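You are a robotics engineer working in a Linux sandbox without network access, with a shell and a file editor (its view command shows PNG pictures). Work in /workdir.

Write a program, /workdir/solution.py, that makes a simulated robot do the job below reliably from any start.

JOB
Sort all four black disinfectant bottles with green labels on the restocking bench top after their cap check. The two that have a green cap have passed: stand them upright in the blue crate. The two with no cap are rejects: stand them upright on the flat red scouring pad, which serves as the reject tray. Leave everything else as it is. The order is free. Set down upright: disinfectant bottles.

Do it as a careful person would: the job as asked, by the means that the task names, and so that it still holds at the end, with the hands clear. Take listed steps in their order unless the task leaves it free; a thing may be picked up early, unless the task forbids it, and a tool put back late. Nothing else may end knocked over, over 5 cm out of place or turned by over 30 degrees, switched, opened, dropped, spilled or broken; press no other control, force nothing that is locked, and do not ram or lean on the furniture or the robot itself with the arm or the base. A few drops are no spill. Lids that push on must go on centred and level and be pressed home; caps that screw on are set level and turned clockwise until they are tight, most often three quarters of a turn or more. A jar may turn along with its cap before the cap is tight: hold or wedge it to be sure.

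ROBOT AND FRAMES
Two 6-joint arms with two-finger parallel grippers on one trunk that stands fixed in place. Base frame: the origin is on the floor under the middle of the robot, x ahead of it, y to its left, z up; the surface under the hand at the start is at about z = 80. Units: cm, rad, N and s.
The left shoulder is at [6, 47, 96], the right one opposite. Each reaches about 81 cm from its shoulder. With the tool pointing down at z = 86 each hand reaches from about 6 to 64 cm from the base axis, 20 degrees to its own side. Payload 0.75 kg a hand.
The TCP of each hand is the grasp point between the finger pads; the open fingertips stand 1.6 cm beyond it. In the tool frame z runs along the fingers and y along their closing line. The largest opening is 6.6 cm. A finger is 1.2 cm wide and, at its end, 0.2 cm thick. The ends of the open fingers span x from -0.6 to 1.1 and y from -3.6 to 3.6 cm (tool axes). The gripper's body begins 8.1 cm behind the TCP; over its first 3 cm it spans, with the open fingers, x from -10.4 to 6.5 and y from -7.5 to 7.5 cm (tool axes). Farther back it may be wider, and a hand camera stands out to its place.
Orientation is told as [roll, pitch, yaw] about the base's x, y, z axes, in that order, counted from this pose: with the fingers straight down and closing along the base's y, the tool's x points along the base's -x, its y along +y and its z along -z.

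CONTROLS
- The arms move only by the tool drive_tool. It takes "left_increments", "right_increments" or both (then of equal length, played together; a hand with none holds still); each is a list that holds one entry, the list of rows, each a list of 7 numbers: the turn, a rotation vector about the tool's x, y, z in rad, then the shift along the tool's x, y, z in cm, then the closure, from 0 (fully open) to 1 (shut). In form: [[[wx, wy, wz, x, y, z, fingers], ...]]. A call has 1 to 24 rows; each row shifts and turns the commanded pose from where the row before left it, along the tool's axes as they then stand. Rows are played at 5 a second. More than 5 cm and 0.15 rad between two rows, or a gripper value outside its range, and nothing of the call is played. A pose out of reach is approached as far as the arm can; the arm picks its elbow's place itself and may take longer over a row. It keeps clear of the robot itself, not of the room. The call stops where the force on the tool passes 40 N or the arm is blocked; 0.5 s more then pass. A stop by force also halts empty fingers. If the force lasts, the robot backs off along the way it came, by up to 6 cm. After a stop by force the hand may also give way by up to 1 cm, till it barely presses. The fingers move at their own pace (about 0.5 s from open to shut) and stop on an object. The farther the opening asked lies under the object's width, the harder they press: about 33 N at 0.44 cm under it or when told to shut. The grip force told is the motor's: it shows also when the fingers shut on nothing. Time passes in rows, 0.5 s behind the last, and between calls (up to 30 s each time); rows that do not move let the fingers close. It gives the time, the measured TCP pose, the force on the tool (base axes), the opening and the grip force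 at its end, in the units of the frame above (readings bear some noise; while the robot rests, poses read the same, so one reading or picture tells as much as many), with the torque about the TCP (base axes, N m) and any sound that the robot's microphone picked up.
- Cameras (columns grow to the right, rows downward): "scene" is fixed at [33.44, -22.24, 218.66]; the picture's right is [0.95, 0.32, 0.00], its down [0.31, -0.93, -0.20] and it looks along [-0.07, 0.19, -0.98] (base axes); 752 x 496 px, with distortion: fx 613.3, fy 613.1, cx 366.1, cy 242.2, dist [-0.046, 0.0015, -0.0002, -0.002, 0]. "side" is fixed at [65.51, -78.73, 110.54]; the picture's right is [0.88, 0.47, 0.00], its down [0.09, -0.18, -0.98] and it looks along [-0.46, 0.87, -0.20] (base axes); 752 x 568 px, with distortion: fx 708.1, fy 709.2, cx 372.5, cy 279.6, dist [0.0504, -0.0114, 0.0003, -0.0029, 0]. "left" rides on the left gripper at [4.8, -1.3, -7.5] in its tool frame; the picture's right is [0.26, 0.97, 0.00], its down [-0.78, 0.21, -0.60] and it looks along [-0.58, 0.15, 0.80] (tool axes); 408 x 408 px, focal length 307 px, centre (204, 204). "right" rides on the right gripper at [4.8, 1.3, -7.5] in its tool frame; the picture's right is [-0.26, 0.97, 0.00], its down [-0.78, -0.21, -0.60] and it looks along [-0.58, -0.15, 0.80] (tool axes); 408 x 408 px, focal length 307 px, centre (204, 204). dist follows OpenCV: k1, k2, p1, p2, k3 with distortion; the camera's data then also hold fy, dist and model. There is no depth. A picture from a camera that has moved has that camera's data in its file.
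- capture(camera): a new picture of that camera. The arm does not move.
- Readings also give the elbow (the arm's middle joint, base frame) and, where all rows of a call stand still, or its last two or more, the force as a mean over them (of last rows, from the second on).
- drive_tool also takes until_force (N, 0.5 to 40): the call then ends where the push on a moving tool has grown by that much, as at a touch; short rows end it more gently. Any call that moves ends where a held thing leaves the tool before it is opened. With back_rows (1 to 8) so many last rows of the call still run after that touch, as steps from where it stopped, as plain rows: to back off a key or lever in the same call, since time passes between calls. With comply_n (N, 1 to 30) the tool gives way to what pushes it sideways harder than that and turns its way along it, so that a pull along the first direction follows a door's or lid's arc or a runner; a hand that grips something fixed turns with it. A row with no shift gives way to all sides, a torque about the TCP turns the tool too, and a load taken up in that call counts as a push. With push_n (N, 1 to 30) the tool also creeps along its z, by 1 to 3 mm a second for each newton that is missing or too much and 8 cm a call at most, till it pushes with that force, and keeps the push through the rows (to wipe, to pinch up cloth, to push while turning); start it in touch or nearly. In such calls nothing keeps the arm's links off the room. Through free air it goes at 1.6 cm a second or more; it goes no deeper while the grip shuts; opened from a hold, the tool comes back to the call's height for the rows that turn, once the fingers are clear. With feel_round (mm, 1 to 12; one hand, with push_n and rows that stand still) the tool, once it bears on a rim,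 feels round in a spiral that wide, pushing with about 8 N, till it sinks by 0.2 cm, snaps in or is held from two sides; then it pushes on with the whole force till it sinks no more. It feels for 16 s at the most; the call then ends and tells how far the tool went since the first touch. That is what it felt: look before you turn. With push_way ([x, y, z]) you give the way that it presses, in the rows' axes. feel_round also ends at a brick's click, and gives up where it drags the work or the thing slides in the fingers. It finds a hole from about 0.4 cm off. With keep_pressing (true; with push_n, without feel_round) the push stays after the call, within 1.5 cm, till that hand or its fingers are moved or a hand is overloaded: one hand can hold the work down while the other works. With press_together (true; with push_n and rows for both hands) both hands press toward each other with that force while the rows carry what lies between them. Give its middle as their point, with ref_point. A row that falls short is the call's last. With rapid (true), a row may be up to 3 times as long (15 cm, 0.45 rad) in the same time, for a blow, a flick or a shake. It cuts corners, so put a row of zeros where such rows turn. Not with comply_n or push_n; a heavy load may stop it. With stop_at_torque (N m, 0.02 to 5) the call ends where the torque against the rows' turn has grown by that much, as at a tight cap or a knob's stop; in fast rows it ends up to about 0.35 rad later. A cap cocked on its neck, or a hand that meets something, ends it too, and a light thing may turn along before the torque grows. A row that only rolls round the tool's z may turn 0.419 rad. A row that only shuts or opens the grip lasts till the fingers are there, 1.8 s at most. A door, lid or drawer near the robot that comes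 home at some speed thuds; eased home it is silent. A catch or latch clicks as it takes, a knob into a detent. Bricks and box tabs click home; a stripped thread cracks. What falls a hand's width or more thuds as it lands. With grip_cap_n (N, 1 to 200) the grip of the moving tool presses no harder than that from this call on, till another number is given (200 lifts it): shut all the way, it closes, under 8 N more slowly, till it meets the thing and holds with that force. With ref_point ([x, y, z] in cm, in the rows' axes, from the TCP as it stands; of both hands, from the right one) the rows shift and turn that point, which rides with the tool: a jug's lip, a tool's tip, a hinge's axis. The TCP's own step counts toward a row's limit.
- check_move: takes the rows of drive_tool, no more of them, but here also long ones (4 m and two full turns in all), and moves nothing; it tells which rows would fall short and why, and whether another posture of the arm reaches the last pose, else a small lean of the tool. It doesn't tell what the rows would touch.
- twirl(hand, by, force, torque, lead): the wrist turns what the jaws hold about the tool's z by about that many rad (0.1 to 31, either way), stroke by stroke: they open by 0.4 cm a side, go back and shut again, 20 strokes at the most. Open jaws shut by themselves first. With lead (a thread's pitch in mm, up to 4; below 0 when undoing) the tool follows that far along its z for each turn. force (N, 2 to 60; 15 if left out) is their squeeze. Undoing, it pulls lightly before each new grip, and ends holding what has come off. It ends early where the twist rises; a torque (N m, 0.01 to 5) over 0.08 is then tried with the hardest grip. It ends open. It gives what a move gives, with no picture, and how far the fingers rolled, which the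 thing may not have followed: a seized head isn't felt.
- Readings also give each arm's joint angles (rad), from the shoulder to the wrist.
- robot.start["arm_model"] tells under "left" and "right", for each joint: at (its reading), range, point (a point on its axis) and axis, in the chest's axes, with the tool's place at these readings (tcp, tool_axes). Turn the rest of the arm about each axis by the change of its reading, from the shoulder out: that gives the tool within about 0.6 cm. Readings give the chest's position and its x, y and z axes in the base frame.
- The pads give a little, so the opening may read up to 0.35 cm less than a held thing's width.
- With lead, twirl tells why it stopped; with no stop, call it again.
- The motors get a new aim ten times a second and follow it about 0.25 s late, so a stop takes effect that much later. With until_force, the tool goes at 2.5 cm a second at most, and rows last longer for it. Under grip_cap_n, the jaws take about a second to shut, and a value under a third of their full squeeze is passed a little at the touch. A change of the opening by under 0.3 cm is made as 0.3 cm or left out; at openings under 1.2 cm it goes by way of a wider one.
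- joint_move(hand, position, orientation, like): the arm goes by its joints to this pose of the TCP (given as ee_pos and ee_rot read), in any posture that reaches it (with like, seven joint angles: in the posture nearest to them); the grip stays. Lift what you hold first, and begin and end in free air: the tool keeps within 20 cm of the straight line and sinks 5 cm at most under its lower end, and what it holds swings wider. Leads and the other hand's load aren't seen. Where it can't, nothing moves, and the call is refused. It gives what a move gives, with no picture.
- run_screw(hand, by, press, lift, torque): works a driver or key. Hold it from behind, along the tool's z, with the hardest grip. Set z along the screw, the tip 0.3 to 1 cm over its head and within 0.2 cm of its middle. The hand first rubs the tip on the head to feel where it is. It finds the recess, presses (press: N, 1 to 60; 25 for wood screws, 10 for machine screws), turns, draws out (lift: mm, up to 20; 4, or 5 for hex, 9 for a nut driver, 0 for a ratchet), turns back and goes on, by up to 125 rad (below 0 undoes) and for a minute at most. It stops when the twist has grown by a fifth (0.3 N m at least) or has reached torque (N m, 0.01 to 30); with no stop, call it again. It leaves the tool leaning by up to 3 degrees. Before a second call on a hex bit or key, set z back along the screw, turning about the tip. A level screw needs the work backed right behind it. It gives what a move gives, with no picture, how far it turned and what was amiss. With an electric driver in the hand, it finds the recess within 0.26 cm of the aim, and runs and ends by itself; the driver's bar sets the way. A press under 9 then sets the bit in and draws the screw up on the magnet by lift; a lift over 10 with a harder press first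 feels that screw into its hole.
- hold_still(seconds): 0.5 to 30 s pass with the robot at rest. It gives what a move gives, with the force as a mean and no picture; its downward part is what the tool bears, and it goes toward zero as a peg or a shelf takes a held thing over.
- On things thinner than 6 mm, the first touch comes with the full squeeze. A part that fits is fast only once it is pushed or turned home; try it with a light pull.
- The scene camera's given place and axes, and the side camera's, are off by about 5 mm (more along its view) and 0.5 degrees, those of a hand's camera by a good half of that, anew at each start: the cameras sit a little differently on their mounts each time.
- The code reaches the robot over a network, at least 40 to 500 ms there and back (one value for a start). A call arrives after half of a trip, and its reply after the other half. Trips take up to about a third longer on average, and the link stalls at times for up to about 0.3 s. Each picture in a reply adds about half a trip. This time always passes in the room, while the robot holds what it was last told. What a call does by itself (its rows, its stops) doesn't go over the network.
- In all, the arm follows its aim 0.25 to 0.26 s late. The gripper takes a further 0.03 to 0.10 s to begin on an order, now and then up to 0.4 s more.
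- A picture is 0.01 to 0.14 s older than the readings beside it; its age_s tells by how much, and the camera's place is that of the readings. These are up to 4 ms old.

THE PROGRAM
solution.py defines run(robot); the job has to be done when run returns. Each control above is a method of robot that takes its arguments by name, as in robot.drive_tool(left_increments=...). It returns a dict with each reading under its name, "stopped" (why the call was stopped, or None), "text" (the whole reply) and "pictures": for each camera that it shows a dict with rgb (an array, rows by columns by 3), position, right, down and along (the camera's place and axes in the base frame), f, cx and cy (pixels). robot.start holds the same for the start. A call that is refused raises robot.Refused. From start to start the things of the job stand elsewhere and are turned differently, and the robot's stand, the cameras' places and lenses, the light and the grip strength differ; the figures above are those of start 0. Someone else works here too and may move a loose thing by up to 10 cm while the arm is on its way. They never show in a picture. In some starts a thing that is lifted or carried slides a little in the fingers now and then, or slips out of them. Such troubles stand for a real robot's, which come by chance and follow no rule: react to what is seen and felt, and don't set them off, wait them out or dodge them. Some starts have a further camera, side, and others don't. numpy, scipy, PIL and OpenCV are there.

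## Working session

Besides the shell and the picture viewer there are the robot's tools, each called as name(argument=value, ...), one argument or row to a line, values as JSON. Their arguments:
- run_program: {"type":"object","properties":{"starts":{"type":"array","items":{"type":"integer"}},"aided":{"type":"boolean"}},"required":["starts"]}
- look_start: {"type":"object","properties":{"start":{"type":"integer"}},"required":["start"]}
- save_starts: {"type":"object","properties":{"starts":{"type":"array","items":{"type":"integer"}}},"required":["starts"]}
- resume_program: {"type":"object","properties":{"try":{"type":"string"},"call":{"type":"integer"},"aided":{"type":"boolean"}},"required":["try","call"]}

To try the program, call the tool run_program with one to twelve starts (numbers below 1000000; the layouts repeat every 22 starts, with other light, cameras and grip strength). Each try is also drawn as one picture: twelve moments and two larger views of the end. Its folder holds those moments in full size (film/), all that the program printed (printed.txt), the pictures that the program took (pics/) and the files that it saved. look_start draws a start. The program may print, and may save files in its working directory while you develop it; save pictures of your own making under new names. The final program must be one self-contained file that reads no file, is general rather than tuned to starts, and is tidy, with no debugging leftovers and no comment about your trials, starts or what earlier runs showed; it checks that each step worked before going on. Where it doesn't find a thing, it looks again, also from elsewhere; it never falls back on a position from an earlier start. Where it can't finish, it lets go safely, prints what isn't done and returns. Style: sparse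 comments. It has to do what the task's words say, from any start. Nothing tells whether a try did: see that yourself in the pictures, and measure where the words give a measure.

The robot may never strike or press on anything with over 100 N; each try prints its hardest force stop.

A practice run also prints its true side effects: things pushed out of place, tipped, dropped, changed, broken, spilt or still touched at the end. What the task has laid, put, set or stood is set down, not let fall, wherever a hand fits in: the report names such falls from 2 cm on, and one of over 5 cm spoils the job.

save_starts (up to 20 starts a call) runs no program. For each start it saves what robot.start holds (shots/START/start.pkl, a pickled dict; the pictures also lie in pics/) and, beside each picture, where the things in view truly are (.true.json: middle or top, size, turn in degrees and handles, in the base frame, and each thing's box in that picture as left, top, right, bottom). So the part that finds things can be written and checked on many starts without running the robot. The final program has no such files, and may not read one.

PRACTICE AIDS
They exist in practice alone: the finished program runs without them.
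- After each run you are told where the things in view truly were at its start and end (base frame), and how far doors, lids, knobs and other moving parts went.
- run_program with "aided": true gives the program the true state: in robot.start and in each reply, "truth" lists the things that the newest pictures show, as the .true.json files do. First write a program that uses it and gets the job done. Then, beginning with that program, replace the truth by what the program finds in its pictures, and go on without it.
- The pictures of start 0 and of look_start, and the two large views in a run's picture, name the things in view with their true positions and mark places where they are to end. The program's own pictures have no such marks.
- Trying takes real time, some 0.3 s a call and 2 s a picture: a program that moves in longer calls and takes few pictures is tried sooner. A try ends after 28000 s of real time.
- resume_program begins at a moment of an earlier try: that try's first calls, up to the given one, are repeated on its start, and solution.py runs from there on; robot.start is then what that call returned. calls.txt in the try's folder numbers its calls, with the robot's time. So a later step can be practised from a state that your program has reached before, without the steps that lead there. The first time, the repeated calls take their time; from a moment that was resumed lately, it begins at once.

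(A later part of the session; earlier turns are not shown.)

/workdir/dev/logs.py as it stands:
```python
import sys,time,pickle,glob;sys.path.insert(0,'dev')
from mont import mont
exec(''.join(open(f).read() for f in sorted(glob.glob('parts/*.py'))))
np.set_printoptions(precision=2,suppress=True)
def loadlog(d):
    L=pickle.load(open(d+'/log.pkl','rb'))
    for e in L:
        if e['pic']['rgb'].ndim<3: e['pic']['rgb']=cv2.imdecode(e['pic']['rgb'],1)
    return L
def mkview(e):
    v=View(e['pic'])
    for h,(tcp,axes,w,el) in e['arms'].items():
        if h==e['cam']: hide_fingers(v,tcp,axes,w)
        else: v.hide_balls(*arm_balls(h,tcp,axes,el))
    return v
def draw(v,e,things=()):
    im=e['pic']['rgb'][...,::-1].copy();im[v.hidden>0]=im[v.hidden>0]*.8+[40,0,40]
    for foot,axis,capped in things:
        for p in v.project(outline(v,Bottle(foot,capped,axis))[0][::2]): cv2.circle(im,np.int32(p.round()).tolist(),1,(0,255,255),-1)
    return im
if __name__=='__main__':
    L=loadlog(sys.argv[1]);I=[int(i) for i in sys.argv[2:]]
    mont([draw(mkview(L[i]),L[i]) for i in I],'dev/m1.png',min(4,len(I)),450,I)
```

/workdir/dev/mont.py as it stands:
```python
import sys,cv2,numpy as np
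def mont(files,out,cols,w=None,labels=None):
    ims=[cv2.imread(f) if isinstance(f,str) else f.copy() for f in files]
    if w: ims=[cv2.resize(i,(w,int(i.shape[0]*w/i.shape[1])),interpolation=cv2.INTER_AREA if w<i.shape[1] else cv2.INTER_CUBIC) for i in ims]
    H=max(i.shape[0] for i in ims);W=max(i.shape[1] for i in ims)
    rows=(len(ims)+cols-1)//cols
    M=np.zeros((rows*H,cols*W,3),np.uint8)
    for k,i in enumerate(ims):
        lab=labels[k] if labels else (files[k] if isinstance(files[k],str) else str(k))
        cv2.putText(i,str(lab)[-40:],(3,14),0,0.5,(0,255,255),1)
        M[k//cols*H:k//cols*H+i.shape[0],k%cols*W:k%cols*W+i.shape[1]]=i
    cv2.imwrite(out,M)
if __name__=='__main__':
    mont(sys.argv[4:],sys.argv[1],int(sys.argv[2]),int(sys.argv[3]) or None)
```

run_program(
  starts=[108,109,110,111,112,113,114,115,116,117,118,119],
)

```text
start 108: the program ran to its end; ended at 211 s after 159 calls; force stops 0; side effects: none; picture: runs/019_start108/film.png
truly, at the start (base frame, cm): pine disinfectant bottle middle [33.6, 28.1, 89.3], turned -155.0 degrees; crate top [56.0, 17.9, 81.2], turned -90.0 degrees; pine disinfectant bottle middle [36.5, -10.9, 89.3], turned -174.0 degrees; pine disinfectant bottle middle [46.6, -16.9, 89.3], turned 76.0 degrees; scouring pad middle [63.4, -10.0, 80.5], turned -106.0 degrees; pine disinfectant bottle middle [41.1, -27.5, 89.3], turned 161.0 degrees; pine disinfectant cap middle [36.5, -10.9, 97.9], turned -174.0 degrees; pine disinfectant cap middle [33.6, 28.1, 97.9], turned -155.0 degrees; bathroom cleaner cap middle [55.0, -60.0, 104.0], turned -95.0 degrees; plastic crate middle [56.0, 17.9, 86.0], turned -90.0 degrees; bathroom cleaner bottle middle [55.0, -60.0, 92.1],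 turned -95.0 degrees; kitchen scale tare button middle [77.4, -26.6, 81.9], slid to -0.0 (shut 0.0, open 0.2); print key middle [76.7, -36.2, 82.8], slid to -0.0 (shut 0.0, open 0.4); clear key middle [76.7, -40.4, 82.8], slid to -0.0 (shut 0.0, open 0.4)
truly, at the end (base frame, cm): pine disinfectant bottle middle [51.5, 23.2, 90.5], turned -148.0 degrees; crate top [56.0, 17.9, 81.2], turned -90.0 degrees; pine disinfectant bottle middle [56.3, 12.1, 90.5], turned -147.0 degrees; pine disinfectant bottle middle [61.5, -13.5, 90.1], turned 69.0 degrees; scouring pad middle [63.4, -10.0, 80.4], turned -106.0 degrees; pine disinfectant bottle middle [65.4, -5.8, 90.1], turned 165.0 degrees; bathroom cleaner cap middle [55.0, -60.0, 104.0], turned -95.0 degrees; pine disinfectant cap middle [51.5, 23.2, 99.1], turned -148.0 degrees; bathroom cleaner bottle middle [55.0, -60.0, 92.1], turned -95.0 degrees; toilet cleaner cap middle [56.4, -72.2, 101.1], turned -85.0 degrees
truly, parts that move: kitchen scale tare button slides from 0 (shut) to 2 (open) mm: -0 at the start, -0 to -0 on the way, -0 at the end; print key slides from 0 (shut) to 4 (open) mm: -0 at the start, -0 to -0 on the way, -0 at the end; clear key slides from 0 (shut) to 4 (open) mm: -0 at the start, -0 to -0 on the way, -0 at the end; checker power switch turns from 8 (shut) to -8 (open) degrees: -8 at the start, -8 to -8 on the way, -8 at the end; floor soap pump slides from 0 (shut) to 30 (open) mm: -0 at the start, -0 to -0 on the way, -0 at the end
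The capped bottles stand in the crate and the open ones on the pad.

start 109: the program ran to its end; ended at 244 s after 158 calls; force stops 0; side effects: none; picture: runs/019_start109/film.png
truly, at the start (base frame, cm): pine disinfectant bottle middle [32.4, 20.5, 89.3], turned 40.0 degrees; crate top [55.4, 19.8, 81.2], turned 85.0 degrees; pine disinfectant bottle middle [29.3, 9.5, 89.3], turned -62.0 degrees; pine disinfectant bottle middle [38.5, -4.8, 89.3], turned 19.0 degrees; scouring pad middle [55.9, -12.3, 80.5], turned 99.0 degrees; pine disinfectant bottle middle [28.2, -4.8, 89.3], turned -59.0 degrees; pine disinfectant cap middle [29.3, 9.5, 97.9], turned -62.0 degrees; pine disinfectant cap middle [32.4, 20.5, 97.9], turned 40.0 degrees; plastic crate middle [55.4, 19.8, 86.0], turned 85.0 degrees
truly, at the end (base frame, cm): pine disinfectant bottle middle [56.3, 24.8, 90.5], turned 64.0 degrees; crate top [55.4, 19.8, 81.2], turned 85.0 degrees; pine disinfectant bottle middle [51.1, 14.8, 90.5], turned -38.0 degrees; pine disinfectant bottle middle [55.8, -16.0, 90.0], turned 0.0 degrees; scouring pad middle [56.0, -12.3, 80.4], turned 99.0 degrees; pine disinfectant bottle middle [55.9, -8.2, 90.0], turned -78.0 degrees; bathroom cleaner cap middle [55.0, -65.0, 104.0], turned -95.0 degrees; pine disinfectant cap middle [56.3, 24.8, 99.1], turned 64.0 degrees; bathroom cleaner bottle middle [55.0, -65.0, 92.1], turned -95.0 degrees; pine disinfectant cap middle [51.1, 14.8, 99.1], turned -38.0 degrees
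truly, parts that move: kitchen scale tare button slides from 0 (shut) to 2 (open) mm: -0 at the start, -0 to -0 on the way, -0 at the end; floor soap pump slides from 0 (shut) to 30 (open) mm: -0 at the start, -0 to -0 on the way, -0 at the end; print key slides from 0 (shut) to 4 (open) mm: -0 at the start, -0 to -0 on the way, -0 at the end; clear key slides from 0 (shut) to 4 (open) mm: -0 at the start, -0 to -0 on the way, -0 at the end; checker power switch turns from 8 (shut) to -8 (open) degrees: -8 at the start, -8 to -8 on the way, -8 at the end
Looking again: the two cameras disagree on the bottle's place
The capped bottles stand in the crate and the open ones on the pad.

start 110: the program ran to its end; ended at 210 s after 146 calls; force stops 0; side effects: none; picture: runs/019_start110/film.png
truly, at the start (base frame, cm): pine disinfectant bottle middle [27.2, 32.2, 89.3], turned 85.0 degrees; crate top [48.5, 18.4, 81.2], turned 90.0 degrees; pine disinfectant bottle middle [29.9, 2.4, 89.3], turned -165.0 degrees; pine disinfectant bottle middle [29.6, -6.7, 89.3], turned -13.0 degrees; scouring pad middle [45.7, -10.4, 80.5], turned -49.0 degrees; pine disinfectant bottle middle [32.3, -29.0, 89.3], turned -145.0 degrees; pine disinfectant cap middle [29.9, 2.4, 97.9], turned -165.0 degrees; pine disinfectant cap middle [27.2, 32.2, 97.9], turned 85.0 degrees; plastic crate middle [48.5, 18.4, 86.0], turned 90.0 degrees; measuring jug middle [69.8, 5.0, 87.2], turned 90.0 degrees; kitchen scale tare button middle [69.7, -22.5, 81.9], slid to -0.0 (shut 0.0, open 0.2)
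truly, at the end (base frame, cm): pine disinfectant bottle middle [48.9, 23.4, 90.5], turned 94.0 degrees; crate top [48.5, 18.4, 81.2], turned 90.0 degrees; pine disinfectant bottle middle [48.3, 13.1, 90.5], turned -142.0 degrees; pine disinfectant bottle middle [47.7, -14.2, 90.1], turned -31.0 degrees; scouring pad middle [45.8, -10.3, 80.4], turned -49.0 degrees; pine disinfectant bottle middle [43.6, -7.4, 90.1], turned -134.0 degrees; bathroom cleaner cap middle [55.0, -60.0, 104.0], turned -95.0 degrees; pine disinfectant cap middle [48.9, 23.4, 99.1], turned 94.0 degrees; bathroom cleaner bottle middle [55.0, -60.0, 92.1], turned -95.0 degrees; pine disinfectant cap middle [48.3, 13.1, 99.1], turned -142.0 degrees
truly, parts that move: kitchen scale tare button slides from 0 (shut) to 2 (open) mm: -0 at the start, -0 to -0 on the way, -0 at the end; print key slides from 0 (shut) to 4 (open) mm: -0 at the start, -0 to -0 on the way, -0 at the end; clear key slides from 0 (shut) to 4 (open) mm: -0 at the start, -0 to -0 on the way, -0 at the end; floor soap pump slides from 0 (shut) to 30 (open) mm: -0 at the start, -0 to -0 on the way, -0 at the end
The capped bottles stand in the crate and the open ones on the pad.

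start 111: the program ran to its end; ended at 246 s after 183 calls; force stops 0; side effects: none; picture: runs/019_start111/film.png
truly, at the start (base frame, cm): pine disinfectant bottle middle [36.1, 17.2, 89.3], turned 158.0 degrees; crate top [56.0, 24.5, 81.2], turned -90.0 degrees; pine disinfectant bottle middle [31.3, 7.8, 89.3], turned 23.0 degrees; pine disinfectant bottle middle [42.5, 0.0, 89.3], turned 77.0 degrees; scouring pad middle [50.6, -22.2, 80.5], turned -115.0 degrees; pine disinfectant bottle middle [34.9, -14.0, 89.3], turned 48.0 degrees; pine disinfectant cap middle [36.1, 17.2, 97.9], turned 158.0 degrees; pine disinfectant cap middle [31.3, 7.8, 97.9], turned 23.0 degrees; plastic crate middle [56.0, 24.5, 86.0], turned -90.0 degrees
truly, at the end (base frame, cm): pine disinfectant bottle middle [55.9, 29.7, 90.5], turned -178.0 degrees; crate top [56.0, 24.5, 81.2], turned -90.0 degrees; pine disinfectant bottle middle [51.4, 18.8, 90.5], turned 48.0 degrees; pine disinfectant bottle middle [49.8, -25.3, 90.0], turned 60.0 degrees; scouring pad middle [50.7, -22.2, 80.4], turned -115.0 degrees; pine disinfectant bottle middle [52.7, -18.9, 90.0], turned 30.0 degrees; bathroom cleaner cap middle [55.0, -65.0, 104.0], turned -95.0 degrees; pine disinfectant cap middle [55.9, 29.7, 99.1], turned -178.0 degrees; pine disinfectant cap middle [51.4, 18.8, 99.1], turned 48.0 degrees; bathroom cleaner bottle middle [55.0, -65.0, 92.1], turned -95.0 degrees
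truly, parts that move: kitchen scale tare button slides from 0 (shut) to 2 (open) mm: -0 at the start, -0 to -0 on the way, -0 at the end; print key slides from 0 (shut) to 4 (open) mm: -0 at the start, -0 to -0 on the way, -0 at the end; clear key slides from 0 (shut) to 4 (open) mm: -0 at the start, -0 to -0 on the way, -0 at the end; floor soap pump slides from 0 (shut) to 30 (open) mm: -0 at the start, -0 to -0 on the way, -0 at the end; checker power switch turns from 8 (shut) to -8 (open) degrees: -8 at the start, -8 to -8 on the way, -8 at the end
Looking again: stopped in row 8 (right hand): the held thing left the tool; the commanded pose is now the measured one
The capped bottles stand in the crate and the open ones on the pad.

start 112: the program ran to its end; ended at 207 s after 162 calls; force stops 0; side effects: none; picture: runs/019_start112/film.png
truly, at the start (base frame, cm): pine disinfectant bottle middle [29.4, 15.7, 89.3], turned 73.0 degrees; crate top [56.0, 22.8, 81.2], turned -90.0 degrees; pine disinfectant bottle middle [29.4, 4.8, 89.3], turned 150.0 degrees; pine disinfectant bottle middle [47.1, -0.5, 89.3], turned -75.0 degrees; scouring pad middle [60.7, -13.7, 80.5], turned 22.0 degrees; pine disinfectant bottle middle [40.9, -16.8, 89.3], turned -68.0 degrees; pine disinfectant cap middle [29.4, 15.7, 97.9], turned 73.0 degrees; pine disinfectant cap middle [29.4, 4.8, 97.9], turned 150.0 degrees; plastic crate middle [56.0, 22.8, 86.0], turned -90.0 degrees
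truly, at the end (base frame, cm): pine disinfectant bottle middle [51.5, 17.2, 90.5], turned 95.0 degrees; crate top [56.0, 22.8, 81.2], turned -90.0 degrees; pine disinfectant bottle middle [56.8, 27.3, 90.5], turned -170.0 degrees; pine disinfectant bottle middle [63.8, -11.8, 90.1], turned -90.0 degrees; scouring pad middle [60.7, -13.6, 80.4], turned 22.0 degrees; pine disinfectant bottle middle [57.9, -16.1, 90.1], turned -78.0 degrees; bathroom cleaner cap middle [55.0, -65.0, 104.0], turned -95.0 degrees; pine disinfectant cap middle [56.8, 27.3, 99.1], turned -170.0 degrees; pine disinfectant cap middle [51.5, 17.2, 99.1], turned 95.0 degrees; bathroom cleaner bottle middle [55.0, -65.0, 92.1], turned -95.0 degrees
truly, parts that move: kitchen scale tare button slides from 0 (shut) to 2 (open) mm: -0 at the start, -0 to -0 on the way, -0 at the end; floor soap pump slides from 0 (shut) to 30 (open) mm: -0 at the start, -0 to -0 on the way, -0 at the end
The capped bottles stand in the crate and the open ones on the pad.

start 113: the program ran to its end; ended at 217 s after 161 calls; force stops 1, the hardest at 40 N; side effects: none; picture: runs/019_start113/film.png
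truly, at the start (base frame, cm): pine disinfectant bottle middle [30.6, 27.3, 89.3], turned 108.0 degrees; crate top [54.4, 27.0, 81.2], turned 82.0 degrees; pine disinfectant bottle middle [27.8, 16.3, 89.3], turned 13.0 degrees; pine disinfectant bottle middle [33.9, 0.3, 89.3], turned -94.0 degrees; scouring pad middle [63.4, -7.3, 80.5], turned -169.0 degrees; pine disinfectant bottle middle [31.6, -24.9, 89.3], turned -100.0 degrees; pine disinfectant cap middle [30.6, 27.3, 97.9], turned 108.0 degrees; pine disinfectant cap middle [27.8, 16.3, 97.9], turned 13.0 degrees; plastic crate middle [54.4, 27.0, 86.0], turned 82.0 degrees
truly, at the end (base frame, cm): pine disinfectant bottle middle [53.0, 21.6, 90.5], turned 120.0 degrees; crate top [54.4, 27.0, 81.2], turned 82.0 degrees; pine disinfectant bottle middle [55.2, 32.4, 90.5], turned 51.0 degrees; pine disinfectant bottle middle [67.7, -4.8, 90.0], turned -125.0 degrees; scouring pad middle [63.4, -7.3, 80.4], turned -169.0 degrees; pine disinfectant bottle middle [60.1, -8.2, 90.0], turned -108.0 degrees; bathroom cleaner cap middle [55.0, -60.0, 104.0], turned -95.0 degrees; pine disinfectant cap middle [55.2, 32.4, 99.1], turned 51.0 degrees; pine disinfectant cap middle [53.0, 21.6, 99.1], turned 120.0 degrees; bathroom cleaner bottle middle [55.0, -60.0, 92.1], turned -95.0 degrees; toilet cleaner cap middle [56.4, -72.2, 101.1], turned -85.0 degrees; plastic crate middle [54.4, 27.0, 86.0], turned 82.0 degrees
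truly, parts that move: kitchen scale tare button slides from 0 (shut) to 2 (open) mm: -0 at the start, -0 to -0 on the way, -0 at the end; floor soap pump slides from 0 (shut) to 30 (open) mm: -0 at the start, -0 to -0 on the way, -0 at the end; print key slides from 0 (shut) to 4 (open) mm: -0 at the start, -0 to -0 on the way, -0 at the end; clear key slides from 0 (shut) to 4 (open) mm: -0 at the start, -0 to -0 on the way, -0 at the end; checker power switch turns from 8 (shut) to -8 (open) degrees: -8 at the start, -8 to -8 on the way, -8 at the end
Still holding the bottle: stopped in row 4 (right hand): the force on the tool passed its limit at 40 N (the readings are from after the stop); the commanded pose is now the measured one
The capped bottles stand in the crate and the open ones on the pad.

start 114: the program ran to its end; ended at 191 s after 155 calls; force stops 0; side effects: none; picture: runs/019_start114/film.png
truly, at the start (base frame, cm): pine disinfectant bottle middle [34.4, 25.8, 89.3], turned -89.0 degrees; crate top [56.0, 23.1, 81.2], turned -91.0 degrees; pine disinfectant bottle middle [48.3, 1.0, 89.3], turned -6.0 degrees; pine disinfectant bottle middle [33.7, -14.1, 89.3], turned -110.0 degrees; scouring pad middle [49.0, -17.4, 80.5], turned -121.0 degrees; pine disinfectant bottle middle [42.5, -34.6, 89.3], turned -32.0 degrees; pine disinfectant cap middle [34.4, 25.8, 97.9], turned -89.0 degrees; pine disinfectant cap middle [48.3, 1.0, 97.9], turned -6.0 degrees; plastic crate middle [56.0, 23.1, 86.0], turned -91.0 degrees
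truly, at the end (base frame, cm): pine disinfectant bottle middle [55.5, 29.1, 90.5], turned -71.0 degrees; crate top [56.0, 23.1, 81.2], turned -91.0 degrees; pine disinfectant bottle middle [55.2, 17.9, 90.5], turned 12.0 degrees; pine disinfectant bottle middle [46.0, -19.8, 90.0], turned -125.0 degrees; scouring pad middle [49.0, -17.4, 80.4], turned -121.0 degrees; pine disinfectant bottle middle [51.4, -15.6, 90.0], turned -13.0 degrees; pine disinfectant cap middle [55.5, 29.1, 99.1], turned -71.0 degrees; bathroom cleaner cap middle [55.0, -70.0, 104.0], turned -95.0 degrees; pine disinfectant cap middle [55.2, 17.9, 99.1], turned 12.0 degrees; bathroom cleaner bottle middle [55.0, -70.0, 92.1], turned -95.0 degrees
truly, parts that move: print key slides from 0 (shut) to 4 (open) mm: -0 at the start, -0 to -0 on the way, -0 at the end; kitchen scale tare button slides from 0 (shut) to 2 (open) mm: -0 at the start, -0 to -0 on the way, -0 at the end; clear key slides from 0 (shut) to 4 (open) mm: -0 at the start, -0 to -0 on the way, -0 at the end; checker power switch turns from 8 (shut) to -8 (open) degrees: -8 at the start, -8 to -8 on the way, -8 at the end; floor soap pump slides from 0 (shut) to 30 (open) mm: -0 at the start, -0 to -0 on the way, -0 at the end
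The capped bottles stand in the crate and the open ones on the pad.

start 115: the program ran to its end; ended at 204 s after 140 calls; force stops 0; side effects: none; picture: runs/019_start115/film.png
truly, at the start (base frame, cm): pine disinfectant bottle middle [33.5, 16.0, 89.3], turned 67.0 degrees; crate top [63.5, 24.0, 81.2], turned -163.0 degrees; pine disinfectant bottle middle [33.2, -2.4, 89.3], turned -135.0 degrees; pine disinfectant bottle middle [31.9, -19.3, 89.3], turned -10.0 degrees; scouring pad middle [52.9, -11.3, 80.5], turned 61.0 degrees; pine disinfectant bottle middle [47.3, -27.5, 89.3], turned 132.0 degrees; pine disinfectant cap middle [33.5, 16.0, 97.9], turned 67.0 degrees; pine disinfectant cap middle [33.2, -2.4, 97.9], turned -135.0 degrees; plastic crate middle [63.5, 24.0, 86.0], turned -163.0 degrees
truly, at the end (base frame, cm): pine disinfectant bottle middle [56.5, 26.6, 90.5], turned 94.0 degrees; crate top [63.5, 24.0, 81.2], turned -163.0 degrees; pine disinfectant bottle middle [56.3, 17.8, 90.5], turned -107.0 degrees; pine disinfectant bottle middle [50.0, -14.5, 90.1], turned -21.0 degrees; scouring pad middle [53.0, -11.2, 80.4], turned 61.0 degrees; pine disinfectant bottle middle [55.4, -8.8, 90.1], turned 145.0 degrees; bathroom cleaner cap middle [55.0, -65.0, 104.0], turned -95.0 degrees; pine disinfectant cap middle [56.5, 26.6, 99.1], turned 94.0 degrees; bathroom cleaner bottle middle [55.0, -65.0, 92.1], turned -95.0 degrees; pine disinfectant cap middle [56.3, 17.8, 99.1], turned -107.0 degrees; toilet cleaner cap middle [56.4, -77.2, 101.1], turned -85.0 degrees
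truly, parts that move: kitchen scale tare button slides from 0 (shut) to 2 (open) mm: -0 at the start, -0 to -0 on the way, -0 at the end; print key slides from 0 (shut) to 4 (open) mm: -0 at the start, -0 to -0 on the way, -0 at the end; clear key slides from 0 (shut) to 4 (open) mm: -0 at the start, -0 to -0 on the way, -0 at the end; checker power switch turns from 8 (shut) to -8 (open) degrees: -8 at the start, -8 to -8 on the way, -8 at the end; floor soap pump slides from 0 (shut) to 30 (open) mm: -0 at the start, -0 to -0 on the way, -0 at the end
The capped bottles stand in the crate and the open ones on the pad.

start 116: the program ran to its end; ended at 287 s after 211 calls; force stops 0; side effects: none; picture: runs/019_start116/film.png
truly, at the start (base frame, cm): pine disinfectant bottle middle [32.3, 25.2, 89.3], turned -69.0 degrees; crate top [53.3, 22.0, 81.2], turned -90.0 degrees; pine disinfectant bottle middle [33.8, 2.9, 89.3], turned 164.0 degrees; pine disinfectant bottle middle [39.4, -14.5, 89.3], turned -158.0 degrees; scouring pad middle [54.9, -22.8, 80.5], turned 0.0 degrees; pine disinfectant bottle middle [41.8, -24.0, 89.3], turned -154.0 degrees; pine disinfectant cap middle [33.8, 2.9, 97.9], turned 164.0 degrees; pine disinfectant cap middle [32.3, 25.2, 97.9], turned -69.0 degrees; plastic crate middle [53.3, 22.0, 86.0], turned -90.0 degrees; measuring jug middle [74.8, 5.0, 87.2], turned 90.0 degrees
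truly, at the end (base frame, cm): pine disinfectant bottle middle [53.4, 27.9, 90.5], turned -47.0 degrees; crate top [53.3, 22.0, 81.2], turned -90.0 degrees; pine disinfectant bottle middle [49.0, 16.2, 90.5], turned -174.0 degrees; pine disinfectant bottle middle [58.0, -21.7, 90.0], turned 179.0 degrees; scouring pad middle [54.9, -22.7, 80.4], turned -1.0 degrees; pine disinfectant bottle middle [51.2, -24.4, 90.0], turned -152.0 degrees; pine disinfectant cap middle [53.4, 27.9, 99.1], turned -47.0 degrees; bathroom cleaner cap middle [60.0, -60.0, 104.0], turned -95.0 degrees; pine disinfectant cap middle [49.0, 16.2, 99.1], turned -174.0 degrees; bathroom cleaner bottle middle [60.0, -60.0, 92.1], turned -95.0 degrees
truly, parts that move: kitchen scale tare button slides from 0 (shut) to 2 (open) mm: -0 at the start, -0 to -0 on the way, -0 at the end; print key slides from 0 (shut) to 4 (open) mm: -0 at the start, -0 to -0 on the way, -0 at the end; clear key slides from 0 (shut) to 4 (open) mm: -0 at the start, -0 to -0 on the way, -0 at the end; checker power switch turns from 8 (shut) to -8 (open) degrees: -8 at the start, -8 to -8 on the way, -8 at the end
Looking again: stopped in row 10 (right hand): the held thing left the tool; the commanded pose is now the measured one
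The capped bottles stand in the crate and the open ones on the pad.

start 117: the program ran to its end; ended at 233 s after 154 calls; force stops 0; side effects: none; picture: runs/019_start117/film.png
truly, at the start (base frame, cm): pine disinfectant bottle middle [32.6, 24.4, 89.3], turned 72.0 degrees; crate top [60.9, 25.0, 81.2], turned -15.0 degrees; pine disinfectant bottle middle [38.4, -5.1, 89.3], turned 120.0 degrees; pine disinfectant bottle middle [45.5, -14.9, 89.3], turned -10.0 degrees; scouring pad middle [55.9, -32.9, 80.5], turned 171.0 degrees; pine disinfectant bottle middle [36.9, -40.6, 89.3], turned -159.0 degrees; pine disinfectant cap middle [38.4, -5.1, 97.9], turned 120.0 degrees; pine disinfectant cap middle [32.6, 24.4, 97.9], turned 72.0 degrees; plastic crate middle [60.9, 25.0, 86.0], turned -15.0 degrees
truly, at the end (base frame, cm): pine disinfectant bottle middle [56.7, 29.9, 90.5], turned 93.0 degrees; crate top [60.9, 25.0, 81.2], turned -15.0 degrees; pine disinfectant bottle middle [51.7, 22.6, 90.5], turned 150.0 degrees; pine disinfectant bottle middle [59.2, -34.5, 90.1], turned -33.0 degrees; scouring pad middle [56.0, -32.9, 80.4], turned 171.0 degrees; pine disinfectant bottle middle [52.4, -31.2, 90.1], turned -158.0 degrees; pine disinfectant cap middle [56.7, 29.9, 99.1], turned 93.0 degrees; pine disinfectant cap middle [51.7, 22.6, 99.1], turned 150.0 degrees; bathroom cleaner cap middle [60.0, -60.0, 104.0], turned -95.0 degrees; bathroom cleaner bottle middle [60.0, -60.0, 92.1], turned -95.0 degrees
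truly, parts that move: kitchen scale tare button slides from 0 (shut) to 2 (open) mm: -0 at the start, -0 to -0 on the way, -0 at the end; print key slides from 0 (shut) to 4 (open) mm: -0 at the start, -0 to -0 on the way, -0 at the end; clear key slides from 0 (shut) to 4 (open) mm: -0 at the start, -0 to -0 on the way, -0 at the end; checker power switch turns from 8 (shut) to -8 (open) degrees: -8 at the start, -8 to -8 on the way, -8 at the end; label printer lid turns from 0 (shut) to 105 (open) degrees: -0 at the start, -0 to -0 on the way, -0 at the end
The capped bottles stand in the crate and the open ones on the pad.

start 118: the program ran to its end; ended at 252 s after 196 calls; force stops 0; side effects: none; picture: runs/019_start118/film.png
truly, at the start (base frame, cm): pine disinfectant bottle middle [28.2, 19.9, 89.3], turned -111.0 degrees; crate top [51.5, 17.0, 81.2], turned -90.0 degrees; pine disinfectant bottle middle [32.7, 5.7, 89.3], turned 155.0 degrees; pine disinfectant bottle middle [33.4, -8.4, 89.3], turned -86.0 degrees; scouring pad middle [47.5, -13.2, 80.5], turned -118.0 degrees; pine disinfectant bottle middle [36.2, -36.0, 89.3], turned -151.0 degrees; pine disinfectant cap middle [32.7, 5.7, 97.9], turned 155.0 degrees; pine disinfectant cap middle [28.2, 19.9, 97.9], turned -111.0 degrees; plastic crate middle [51.5, 17.0, 86.0], turned -90.0 degrees
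truly, at the end (base frame, cm): pine disinfectant bottle middle [47.2, 11.5, 90.5], turned -101.0 degrees; crate top [51.5, 17.0, 81.2], turned -90.0 degrees; pine disinfectant bottle middle [52.1, 22.8, 90.5], turned -176.0 degrees; pine disinfectant bottle middle [48.5, -9.8, 90.0], turned -98.0 degrees; scouring pad middle [47.6, -13.2, 80.4], turned -118.0 degrees; pine disinfectant bottle middle [46.9, -16.9, 90.0], turned -140.0 degrees; bathroom cleaner cap middle [55.0, -65.0, 104.0], turned -95.0 degrees; pine disinfectant cap middle [52.1, 22.8, 99.1], turned -176.0 degrees; bathroom cleaner bottle middle [55.0, -65.0, 92.1], turned -95.0 degrees; pine disinfectant cap middle [47.2, 11.5, 99.1], turned -101.0 degrees
truly, parts that move: kitchen scale tare button slides from 0 (shut) to 2 (open) mm: -0 at the start, -0 to -0 on the way, -0 at the end; print key slides from 0 (shut) to 4 (open) mm: -0 at the start, -0 to -0 on the way, -0 at the end; clear key slides from 0 (shut) to 4 (open) mm: -0 at the start, -0 to -0 on the way, -0 at the end; floor soap pump slides from 0 (shut) to 30 (open) mm: -0 at the start, -0 to -0 on the way, -0 at the end
Looking again: stopped in row 10 (right hand): the held thing left the tool; the commanded pose is now the measured one
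The capped bottles stand in the crate and the open ones on the pad.

start 119: the program ran to its end; ended at 297 s after 226 calls; force stops 0; side effects: none; picture: runs/019_start119/film.png
truly, at the start (base frame, cm): pine disinfectant bottle middle [38.5, 13.6, 89.3], turned -171.0 degrees; crate top [65.5, 31.6, 81.2], turned 87.0 degrees; pine disinfectant bottle middle [33.9, -9.4, 89.3], turned 14.0 degrees; pine disinfectant bottle middle [46.3, -8.7, 89.3], turned 123.0 degrees; scouring pad middle [62.5, -13.7, 80.5], turned -62.0 degrees; pine disinfectant bottle middle [32.1, -32.1, 89.3], turned -48.0 degrees; pine disinfectant cap middle [38.5, 13.6, 97.9], turned -171.0 degrees; pine disinfectant cap middle [33.9, -9.4, 97.9], turned 14.0 degrees
truly, at the end (base frame, cm): pine disinfectant bottle middle [62.0, 37.1, 90.5], turned -135.0 degrees; crate top [65.5, 31.6, 81.2], turned 87.0 degrees; pine disinfectant bottle middle [65.2, 26.4, 90.5], turned 60.0 degrees; pine disinfectant bottle middle [60.1, -9.9, 90.1], turned 103.0 degrees; scouring pad middle [62.4, -13.6, 80.4], turned -62.0 degrees; pine disinfectant bottle middle [62.3, -17.3, 90.1], turned -47.0 degrees; pine disinfectant cap middle [62.0, 37.1, 99.1], turned -135.0 degrees; bathroom cleaner cap middle [60.0, -65.0, 104.0], turned -95.0 degrees
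truly, parts that move: kitchen scale tare button slides from 0 (shut) to 2 (open) mm: -0 at the start, -0 to -0 on the way, -0 at the end; floor soap pump slides from 0 (shut) to 30 (open) mm: -0 at the start, -0 to -0 on the way, -0 at the end; print key slides from 0 (shut) to 4 (open) mm: -0 at the start, -0 to -0 on the way, -0 at the end; clear key slides from 0 (shut) to 4 (open) mm: -0 at the start, -0 to -0 on the way, -0 at the end; checker power switch turns from 8 (shut) to -8 (open) degrees: -8 at the start, -8 to -8 on the way, -8 at the end
Looking again: the two cameras disagree on the bottle's place
Looking again: the two cameras disagree on the bottle's place
The capped bottles stand in the crate and the open ones on the pad.
```

```bash
cd /workdir && python3 dev/summ.py 'runs/019*'; cat dev/score.py; ls runs/019_start113; cat runs/019_start113/trace.txt | head -40
```

```text
108 | r65 -0.3,0.2 w2.6 d-0.1 | r40 0.2,0.2 w2.7 wk0.44 d-0.2 | l15 -0.4,0.4 w3.4 d0.1 | l40 -0.4,0.7 w3.4 d-0.0 [[4.52,-1.03],[-4.2,0.88]]
109 | r40 0.1,0.3 w2.8 d-0.2 | r25 -0.2,0.4 w2.7 d-0.2 | l15 | l15 wk0.49 -0.2,0.4 w3.5 d0.1 | l15 -0.3,0.7 w3.4 d-0.0 [[4.09,-0.84],[-3.54,0.58]]
110 | r15 -0.3,0.3 w2.7 d-0.1 | r15 -0.3,0.4 w2.7 d-0.4 | l15 -0.5,0.6 w3.4 d0.1 | l15 -0.5,0.4 w3.4 d-0.2 [[3.63,-0.58],[-4.14,0.91]]
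111 | r15 -0.2,0.9 w2.6 d-0.1 | r25 !carry_to  the held thing left the to | r25 -0.0,0.4 w2.7 SLID[0.1 1. ] d-0.1 | l15 -0.3,0.2 w3.4 d0.1 | l15 -0.3,0.4 w3.5 d0.1 [[-3.23,-0.71],[3.5,-0.85]]
112 | r50 0.0,0.1 w2.8 d-0.3 | r30 -0.2,0.4 w2.7 d-0.2 wk0.48 | l15 -0.4,0.5 w3.4 d0.2 | l15 -0.3,0.1 w3.4 d0.0 [[-3.61,-1.25],[3.69,0.38]]
113 | r65 0.1,-0.3 w2.4 !carry_to  the force on the tool pass SLID[2.7 0.5] d-2.7 | r45 -0.1,0.5 w2.7 d-0.5 | l15 -0.3,0.7 w3.5 wk0.49 d0.1 | l15 -0.3,0.6 w3.4 d0.0 [[-3.55,-0.5],[4.07,1.52]]
114 | r20 -0.1,0.3 w2.8 d0.2 | r15 -0.2,0.4 w2.8 d-0.4 | l15 -0.2,0.5 w3.4 wk0.47 d0.1 | l35 -0.1,0.6 w3.4 SLID[-0.2  1. ] d-0.4 [[2.65,-0.69],[-3.4,1.49]]
115 | r35 -0.1,0.3 w2.6 d-0.1 | r15 -0.2,0.3 w2.8 d-0.3 | l15 -0.5,0.6 w3.4 d0.1 | l25 -0.4,0.4 w3.4 d-0.1 [[3.46,-1.04],[-4.36,0.85]]
116 | r25 0.8,2.3 w2.6 d0.0 | r25 -0.3,0.7 w2.7 d-0.2 | r15 !carry_to  the held thing left the to | r15 -0.2,0.4 w2.7 d-0.3 | l15 -0.2,0.6 w3.4 d0.1 | l15 -0.4,0.5 w3.5 d0.1 [[3.26,1.46],[-3.47,-1.2]]
117 | r15 -0.2,0.3 w2.8 d-0.2 | r15 -0.3,0.5 w2.6 d-0.4 | l15 -0.2,0.5 w3.4 wk0.48 d0.1 | l30 -0.3,0.7 w3.4 SLID[-0.2  0.3] d0.2 [[3.35,-1.35],[-3.57,0.96]]
118 | r20 0.5,1.7 w2.6 d0.0 | r20 !carry_to  the held thing left the to | r20 -0.2,0.5 w2.8 d-0.1 | r15 -0.2,0.4 w2.7 d-0.6 | l15 -0.2,0.1 w3.4 d0.4 | l15 -0.4,0.1 w3.5 d0.2 [[-3.74,-1.62],[3.1,0.47]]
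119 | r40 | r45 -0.0,0.4 w2.7 d-0.2 | r50 | r45 -0.1,0.4 w2.7 d0.2 | r40 -0.2,0.5 w2.8 d-0.3 | l35 -0.6,0.3 w3.4 d0.3 | l25 -0.3,0.4 w3.4 d0.3 [[4.42,0.13],[-2.93,1.58]]
import sys,glob,os
print(os.listdir(sorted(glob.glob('runs/006*'))[0]))
calls.txt
film
film.png
log.pkl
pics
printed.txt
solution.py
trace.txt
survey C[27.1 16.5 80. ] C[30.3 27.8 80. ] o[ 31.1 -24.9  80. ] o[33.4  0.3 80. ] pad[62.88 -7.09  0.19] crate[53.4  26.84  1.44] local []
move right [33.37  0.35 97.7   0.    1.13] [66.68 -7.28 98.6   0.    1.13]
  sight 1 [34.22  1.2  97.55] moved [ 0.85  0.85 -0.15] tool [ 2.99 -0.21 12.24] axis [-0.3  0.2] w 6.6
  glance C[27.1 16.5 80. ] C[30.3 27.8 80. ] o[ 31.1 -24.9  80. ] pad[62.88 -7.09  0.19] crate[53.4  26.84  1.44]
  sight 3 [34.1   1.18 97.72] moved [-0.12 -0.02  0.17] tool [1.63 0.02 5.18] axis [-1.8  1.4] w 6.6
  sight 4 [33.85  1.11 97.91] moved [-0.25 -0.07  0.19] tool [-0.38  0.22  0.03] axis [-2.1  1. ] w 6.6
  tie [33.37  0.35 80.  ] [0.48 0.76]
  sight 5 [33.54  0.49 99.88] moved [-0.46 -0.56 -0.08] tool [ 0.07  0.11 -0.33] axis [-1.   1.1] w 2.44
  carried [ 34.13   1.16 102.2 ] neck [ 33.76   0.53 101.65] F [  1.4   1.2 -14. ]
  glance C[27.1 16.5 80. ] C[30.3 27.8 80. ] o[ 31.1 -24.9  80. ] pad[62.88 -7.09  0.19] crate[53.4  26.84  1.44]
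  sight 7 [68.87 -5.73 99.72] moved [ 2.07  0.74 -2.75] tool [ 1.52 -0.4   2.83] axis [-0.2  0.5] w 2.42
  carried [ 67.05  -6.7  103.1 ] neck [68.87 -5.73 99.72] F [-27.9 -17.5  -8.7]
  glance C[27.1 16.5 80. ] C[30.3 27.8 80. ] o[ 31.1 -24.9  80. ] pad[62.88 -7.09  0.19] crate[53.4  26.84  1.44]
  sight 9 [ 69.39  -5.68 102.35] moved [ 0.48  0.12 -0.11] tool [ 1.4  -0.57  3.29] axis [-0.2  0.3] w 2.42
  carried [ 68.87  -5.73 103.1 ] neck [ 69.39  -5.68 102.35] F [-28.8 -19.2 -10.6]
  !! carry_to stopped in row 4 (right hand): the force on the tool passed its limit at 40 N (the readings are from after the stop); the commanded pose is now the measured one
  glance C[27.1 16.5 80. ] C[30.3 27.8 80. ] o[ 31.1 -24.9  80. ] pad[62.88 -7.09  0.19] crate[53.4  26.84  1.44]
  sight 11 [ 67.6   -6.77 100.66] moved [-1.55 -0.95  0.05] tool [ 2.23 -0.51  1.68] axis [ 0.  -0.2] w 2.35
  carried [ 68.51  -6.08 103.1 ] neck [ 67.6   -6.77 100.66] F [  6.4   4.4 -13.2]
  sight 12 [ 66.59  -7.4  101.3 ] moved [-1.09 -0.65  0.18] tool [ 2.67 -0.44  0.47] axis [-0.2  0.3] w 2.35
  carried [ 67.05  -6.7  103.1 ] neck [ 66.59  -7.4  101.3 ] F [  2.4   0.9 -13.5]
  glance C[27.1 16.5 80. ] C[30.3 27.8 80. ] o[ 31.1 -24.9  80. ] pad[62.88 -7.09  0.19] crate[53.4  26.84  1.44]
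  down [ 0.02  0.22 -2.68] F [20.9 12.2 -1.3]
  sight 14 [67.75 -4.29 98.28] moved [0.23 2.31 2.03] tool [0.21 1.36 0.91] axis [-1.4  2.9] w 6.6
  tie [67.01 -4.77 80.9 ] [0.73 0.48]
survey C[27.1 16.5 80. ] C[30.3 27.8 80. ] o[67.  -4.8 80.9] o[ 31.1 -24.9  80. ] pad[62.94 -7.07  0.19] crate[53.39 26.85  1.43] local [array([4.46, 1.45])]
move right [ 31.55 -24.27  97.7    0.     0.79] [60.14 -8.15 98.6   0.    0.79]
  sight 16 [ 32.28 -24.69  97.38] moved [ 0.73 -0.42 -0.32] tool [ 0.39 -0.64 11.54] axis [-1.2  2.2] w 6.6
  glance C[27.1 16.5 80. ] C[30.3 27.8 80. ] o[67.  -4.8 80.9] pad[62.94 -7.07  0.19] crate[53.39 26.85  1.43]
  sight 18 [ 32.   -24.54  97.57] moved [-0.28  0.15  0.19] tool [0.05 0.36 4.92] axis [-1.3  2.3] w 6.6
  sight 19 [ 31.92 -24.41  97.77] moved [-0.09  0.13  0.19] tool [-0.47  0.18  0.23] axis [-0.9  2.8] w 6.6
  tie [ 31.07 -24.85  80.  ] [0.85 0.45]
  sight 20 [ 31.86 -24.88 101.6 ] moved [-0.09 -0.21 -0.22] tool [-0.05 -0.11  0.45] axis [0.5 0.2] w 2.71
  carried [ 32.07 -24.51 102.2 ] neck [ 31.86 -24.88 101.6 ] F [  2.5   3.4 -13.3]
  glance C[27.1 16.5 80. ] C[30.3 27.8 80. ] o[67.  -4.8 80.9] pad[62.94 -7.07  0.19] crate[53.39 26.85  1.43]
  sight 22 [ 59.86  -8.16 102.8 ] moved [-0.02  0.03  0.  ] tool [-0.06 -0.07  0.45] axis [0.1 0.5] w 2.7
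  carried [ 60.18  -8.17 103.1 ] neck [ 59.86  -8.16 102.8 ] F [-23.9 -17.  -11.4]
  glance C[27.1 16.5 80. ] C[30.3 27.8 80. ] o[67.  -4.8 80.9] pad[62.94 -7.07  0.19] crate[53.39 26.85  1.43]
  down [ 0.11  0.15 -0.45] F [18.4 13.2  9.7]
  sight 24 [60.38 -7.78 98.18] moved [-0.04  0.58  0.2 ] tool [-0.41  0.43  0.51] axis [-0.5  2.7] w 6.58
```

View /workdir/runs/019_start113/film.png

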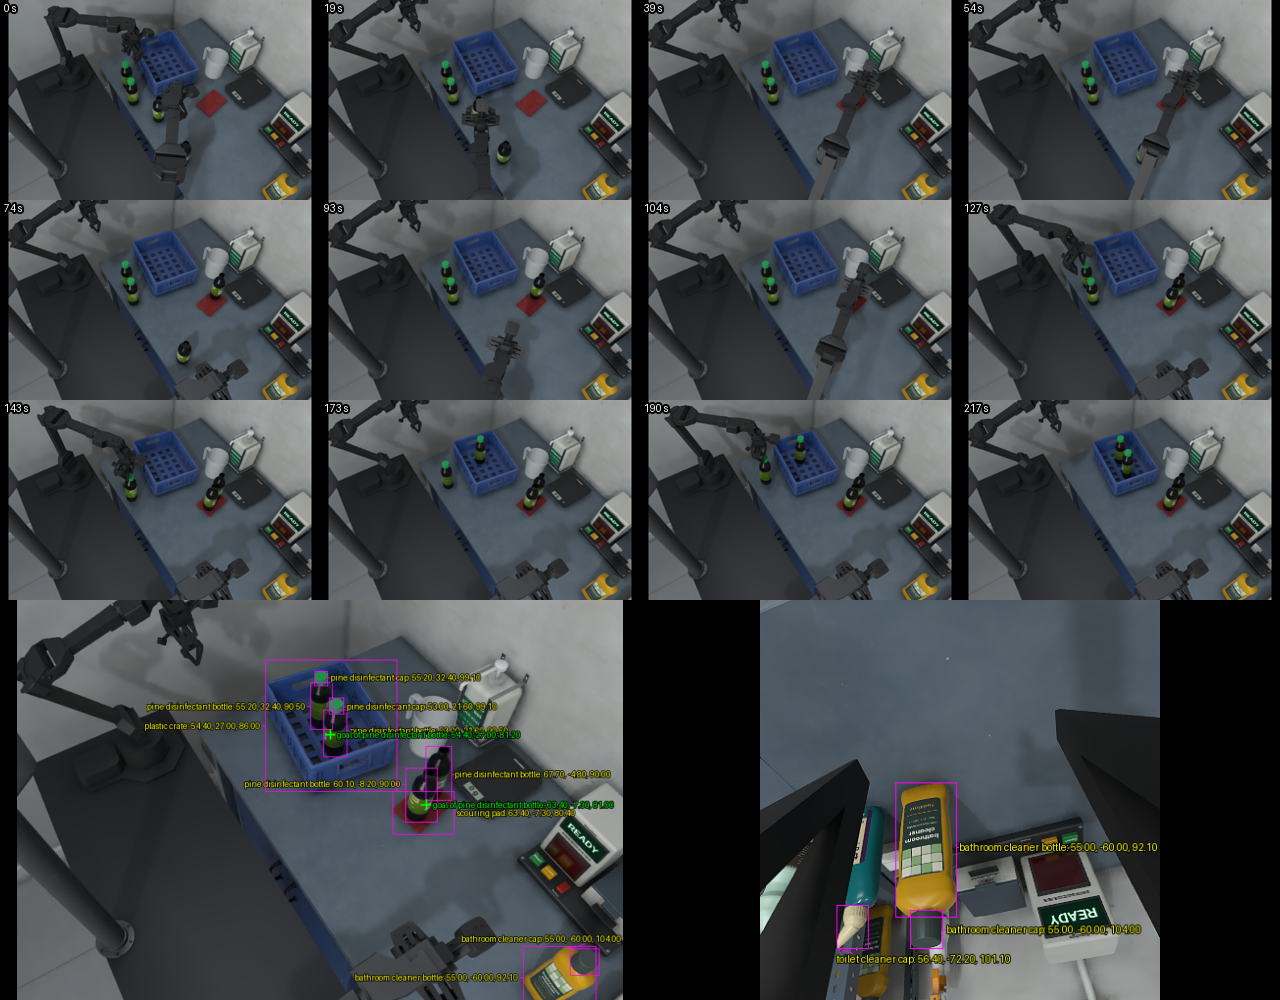

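```bash
cd /workdir && python3 dev/logs.py runs/019_start113 3 4 5 7 9 11 12 14
```

```text
(no output)
```

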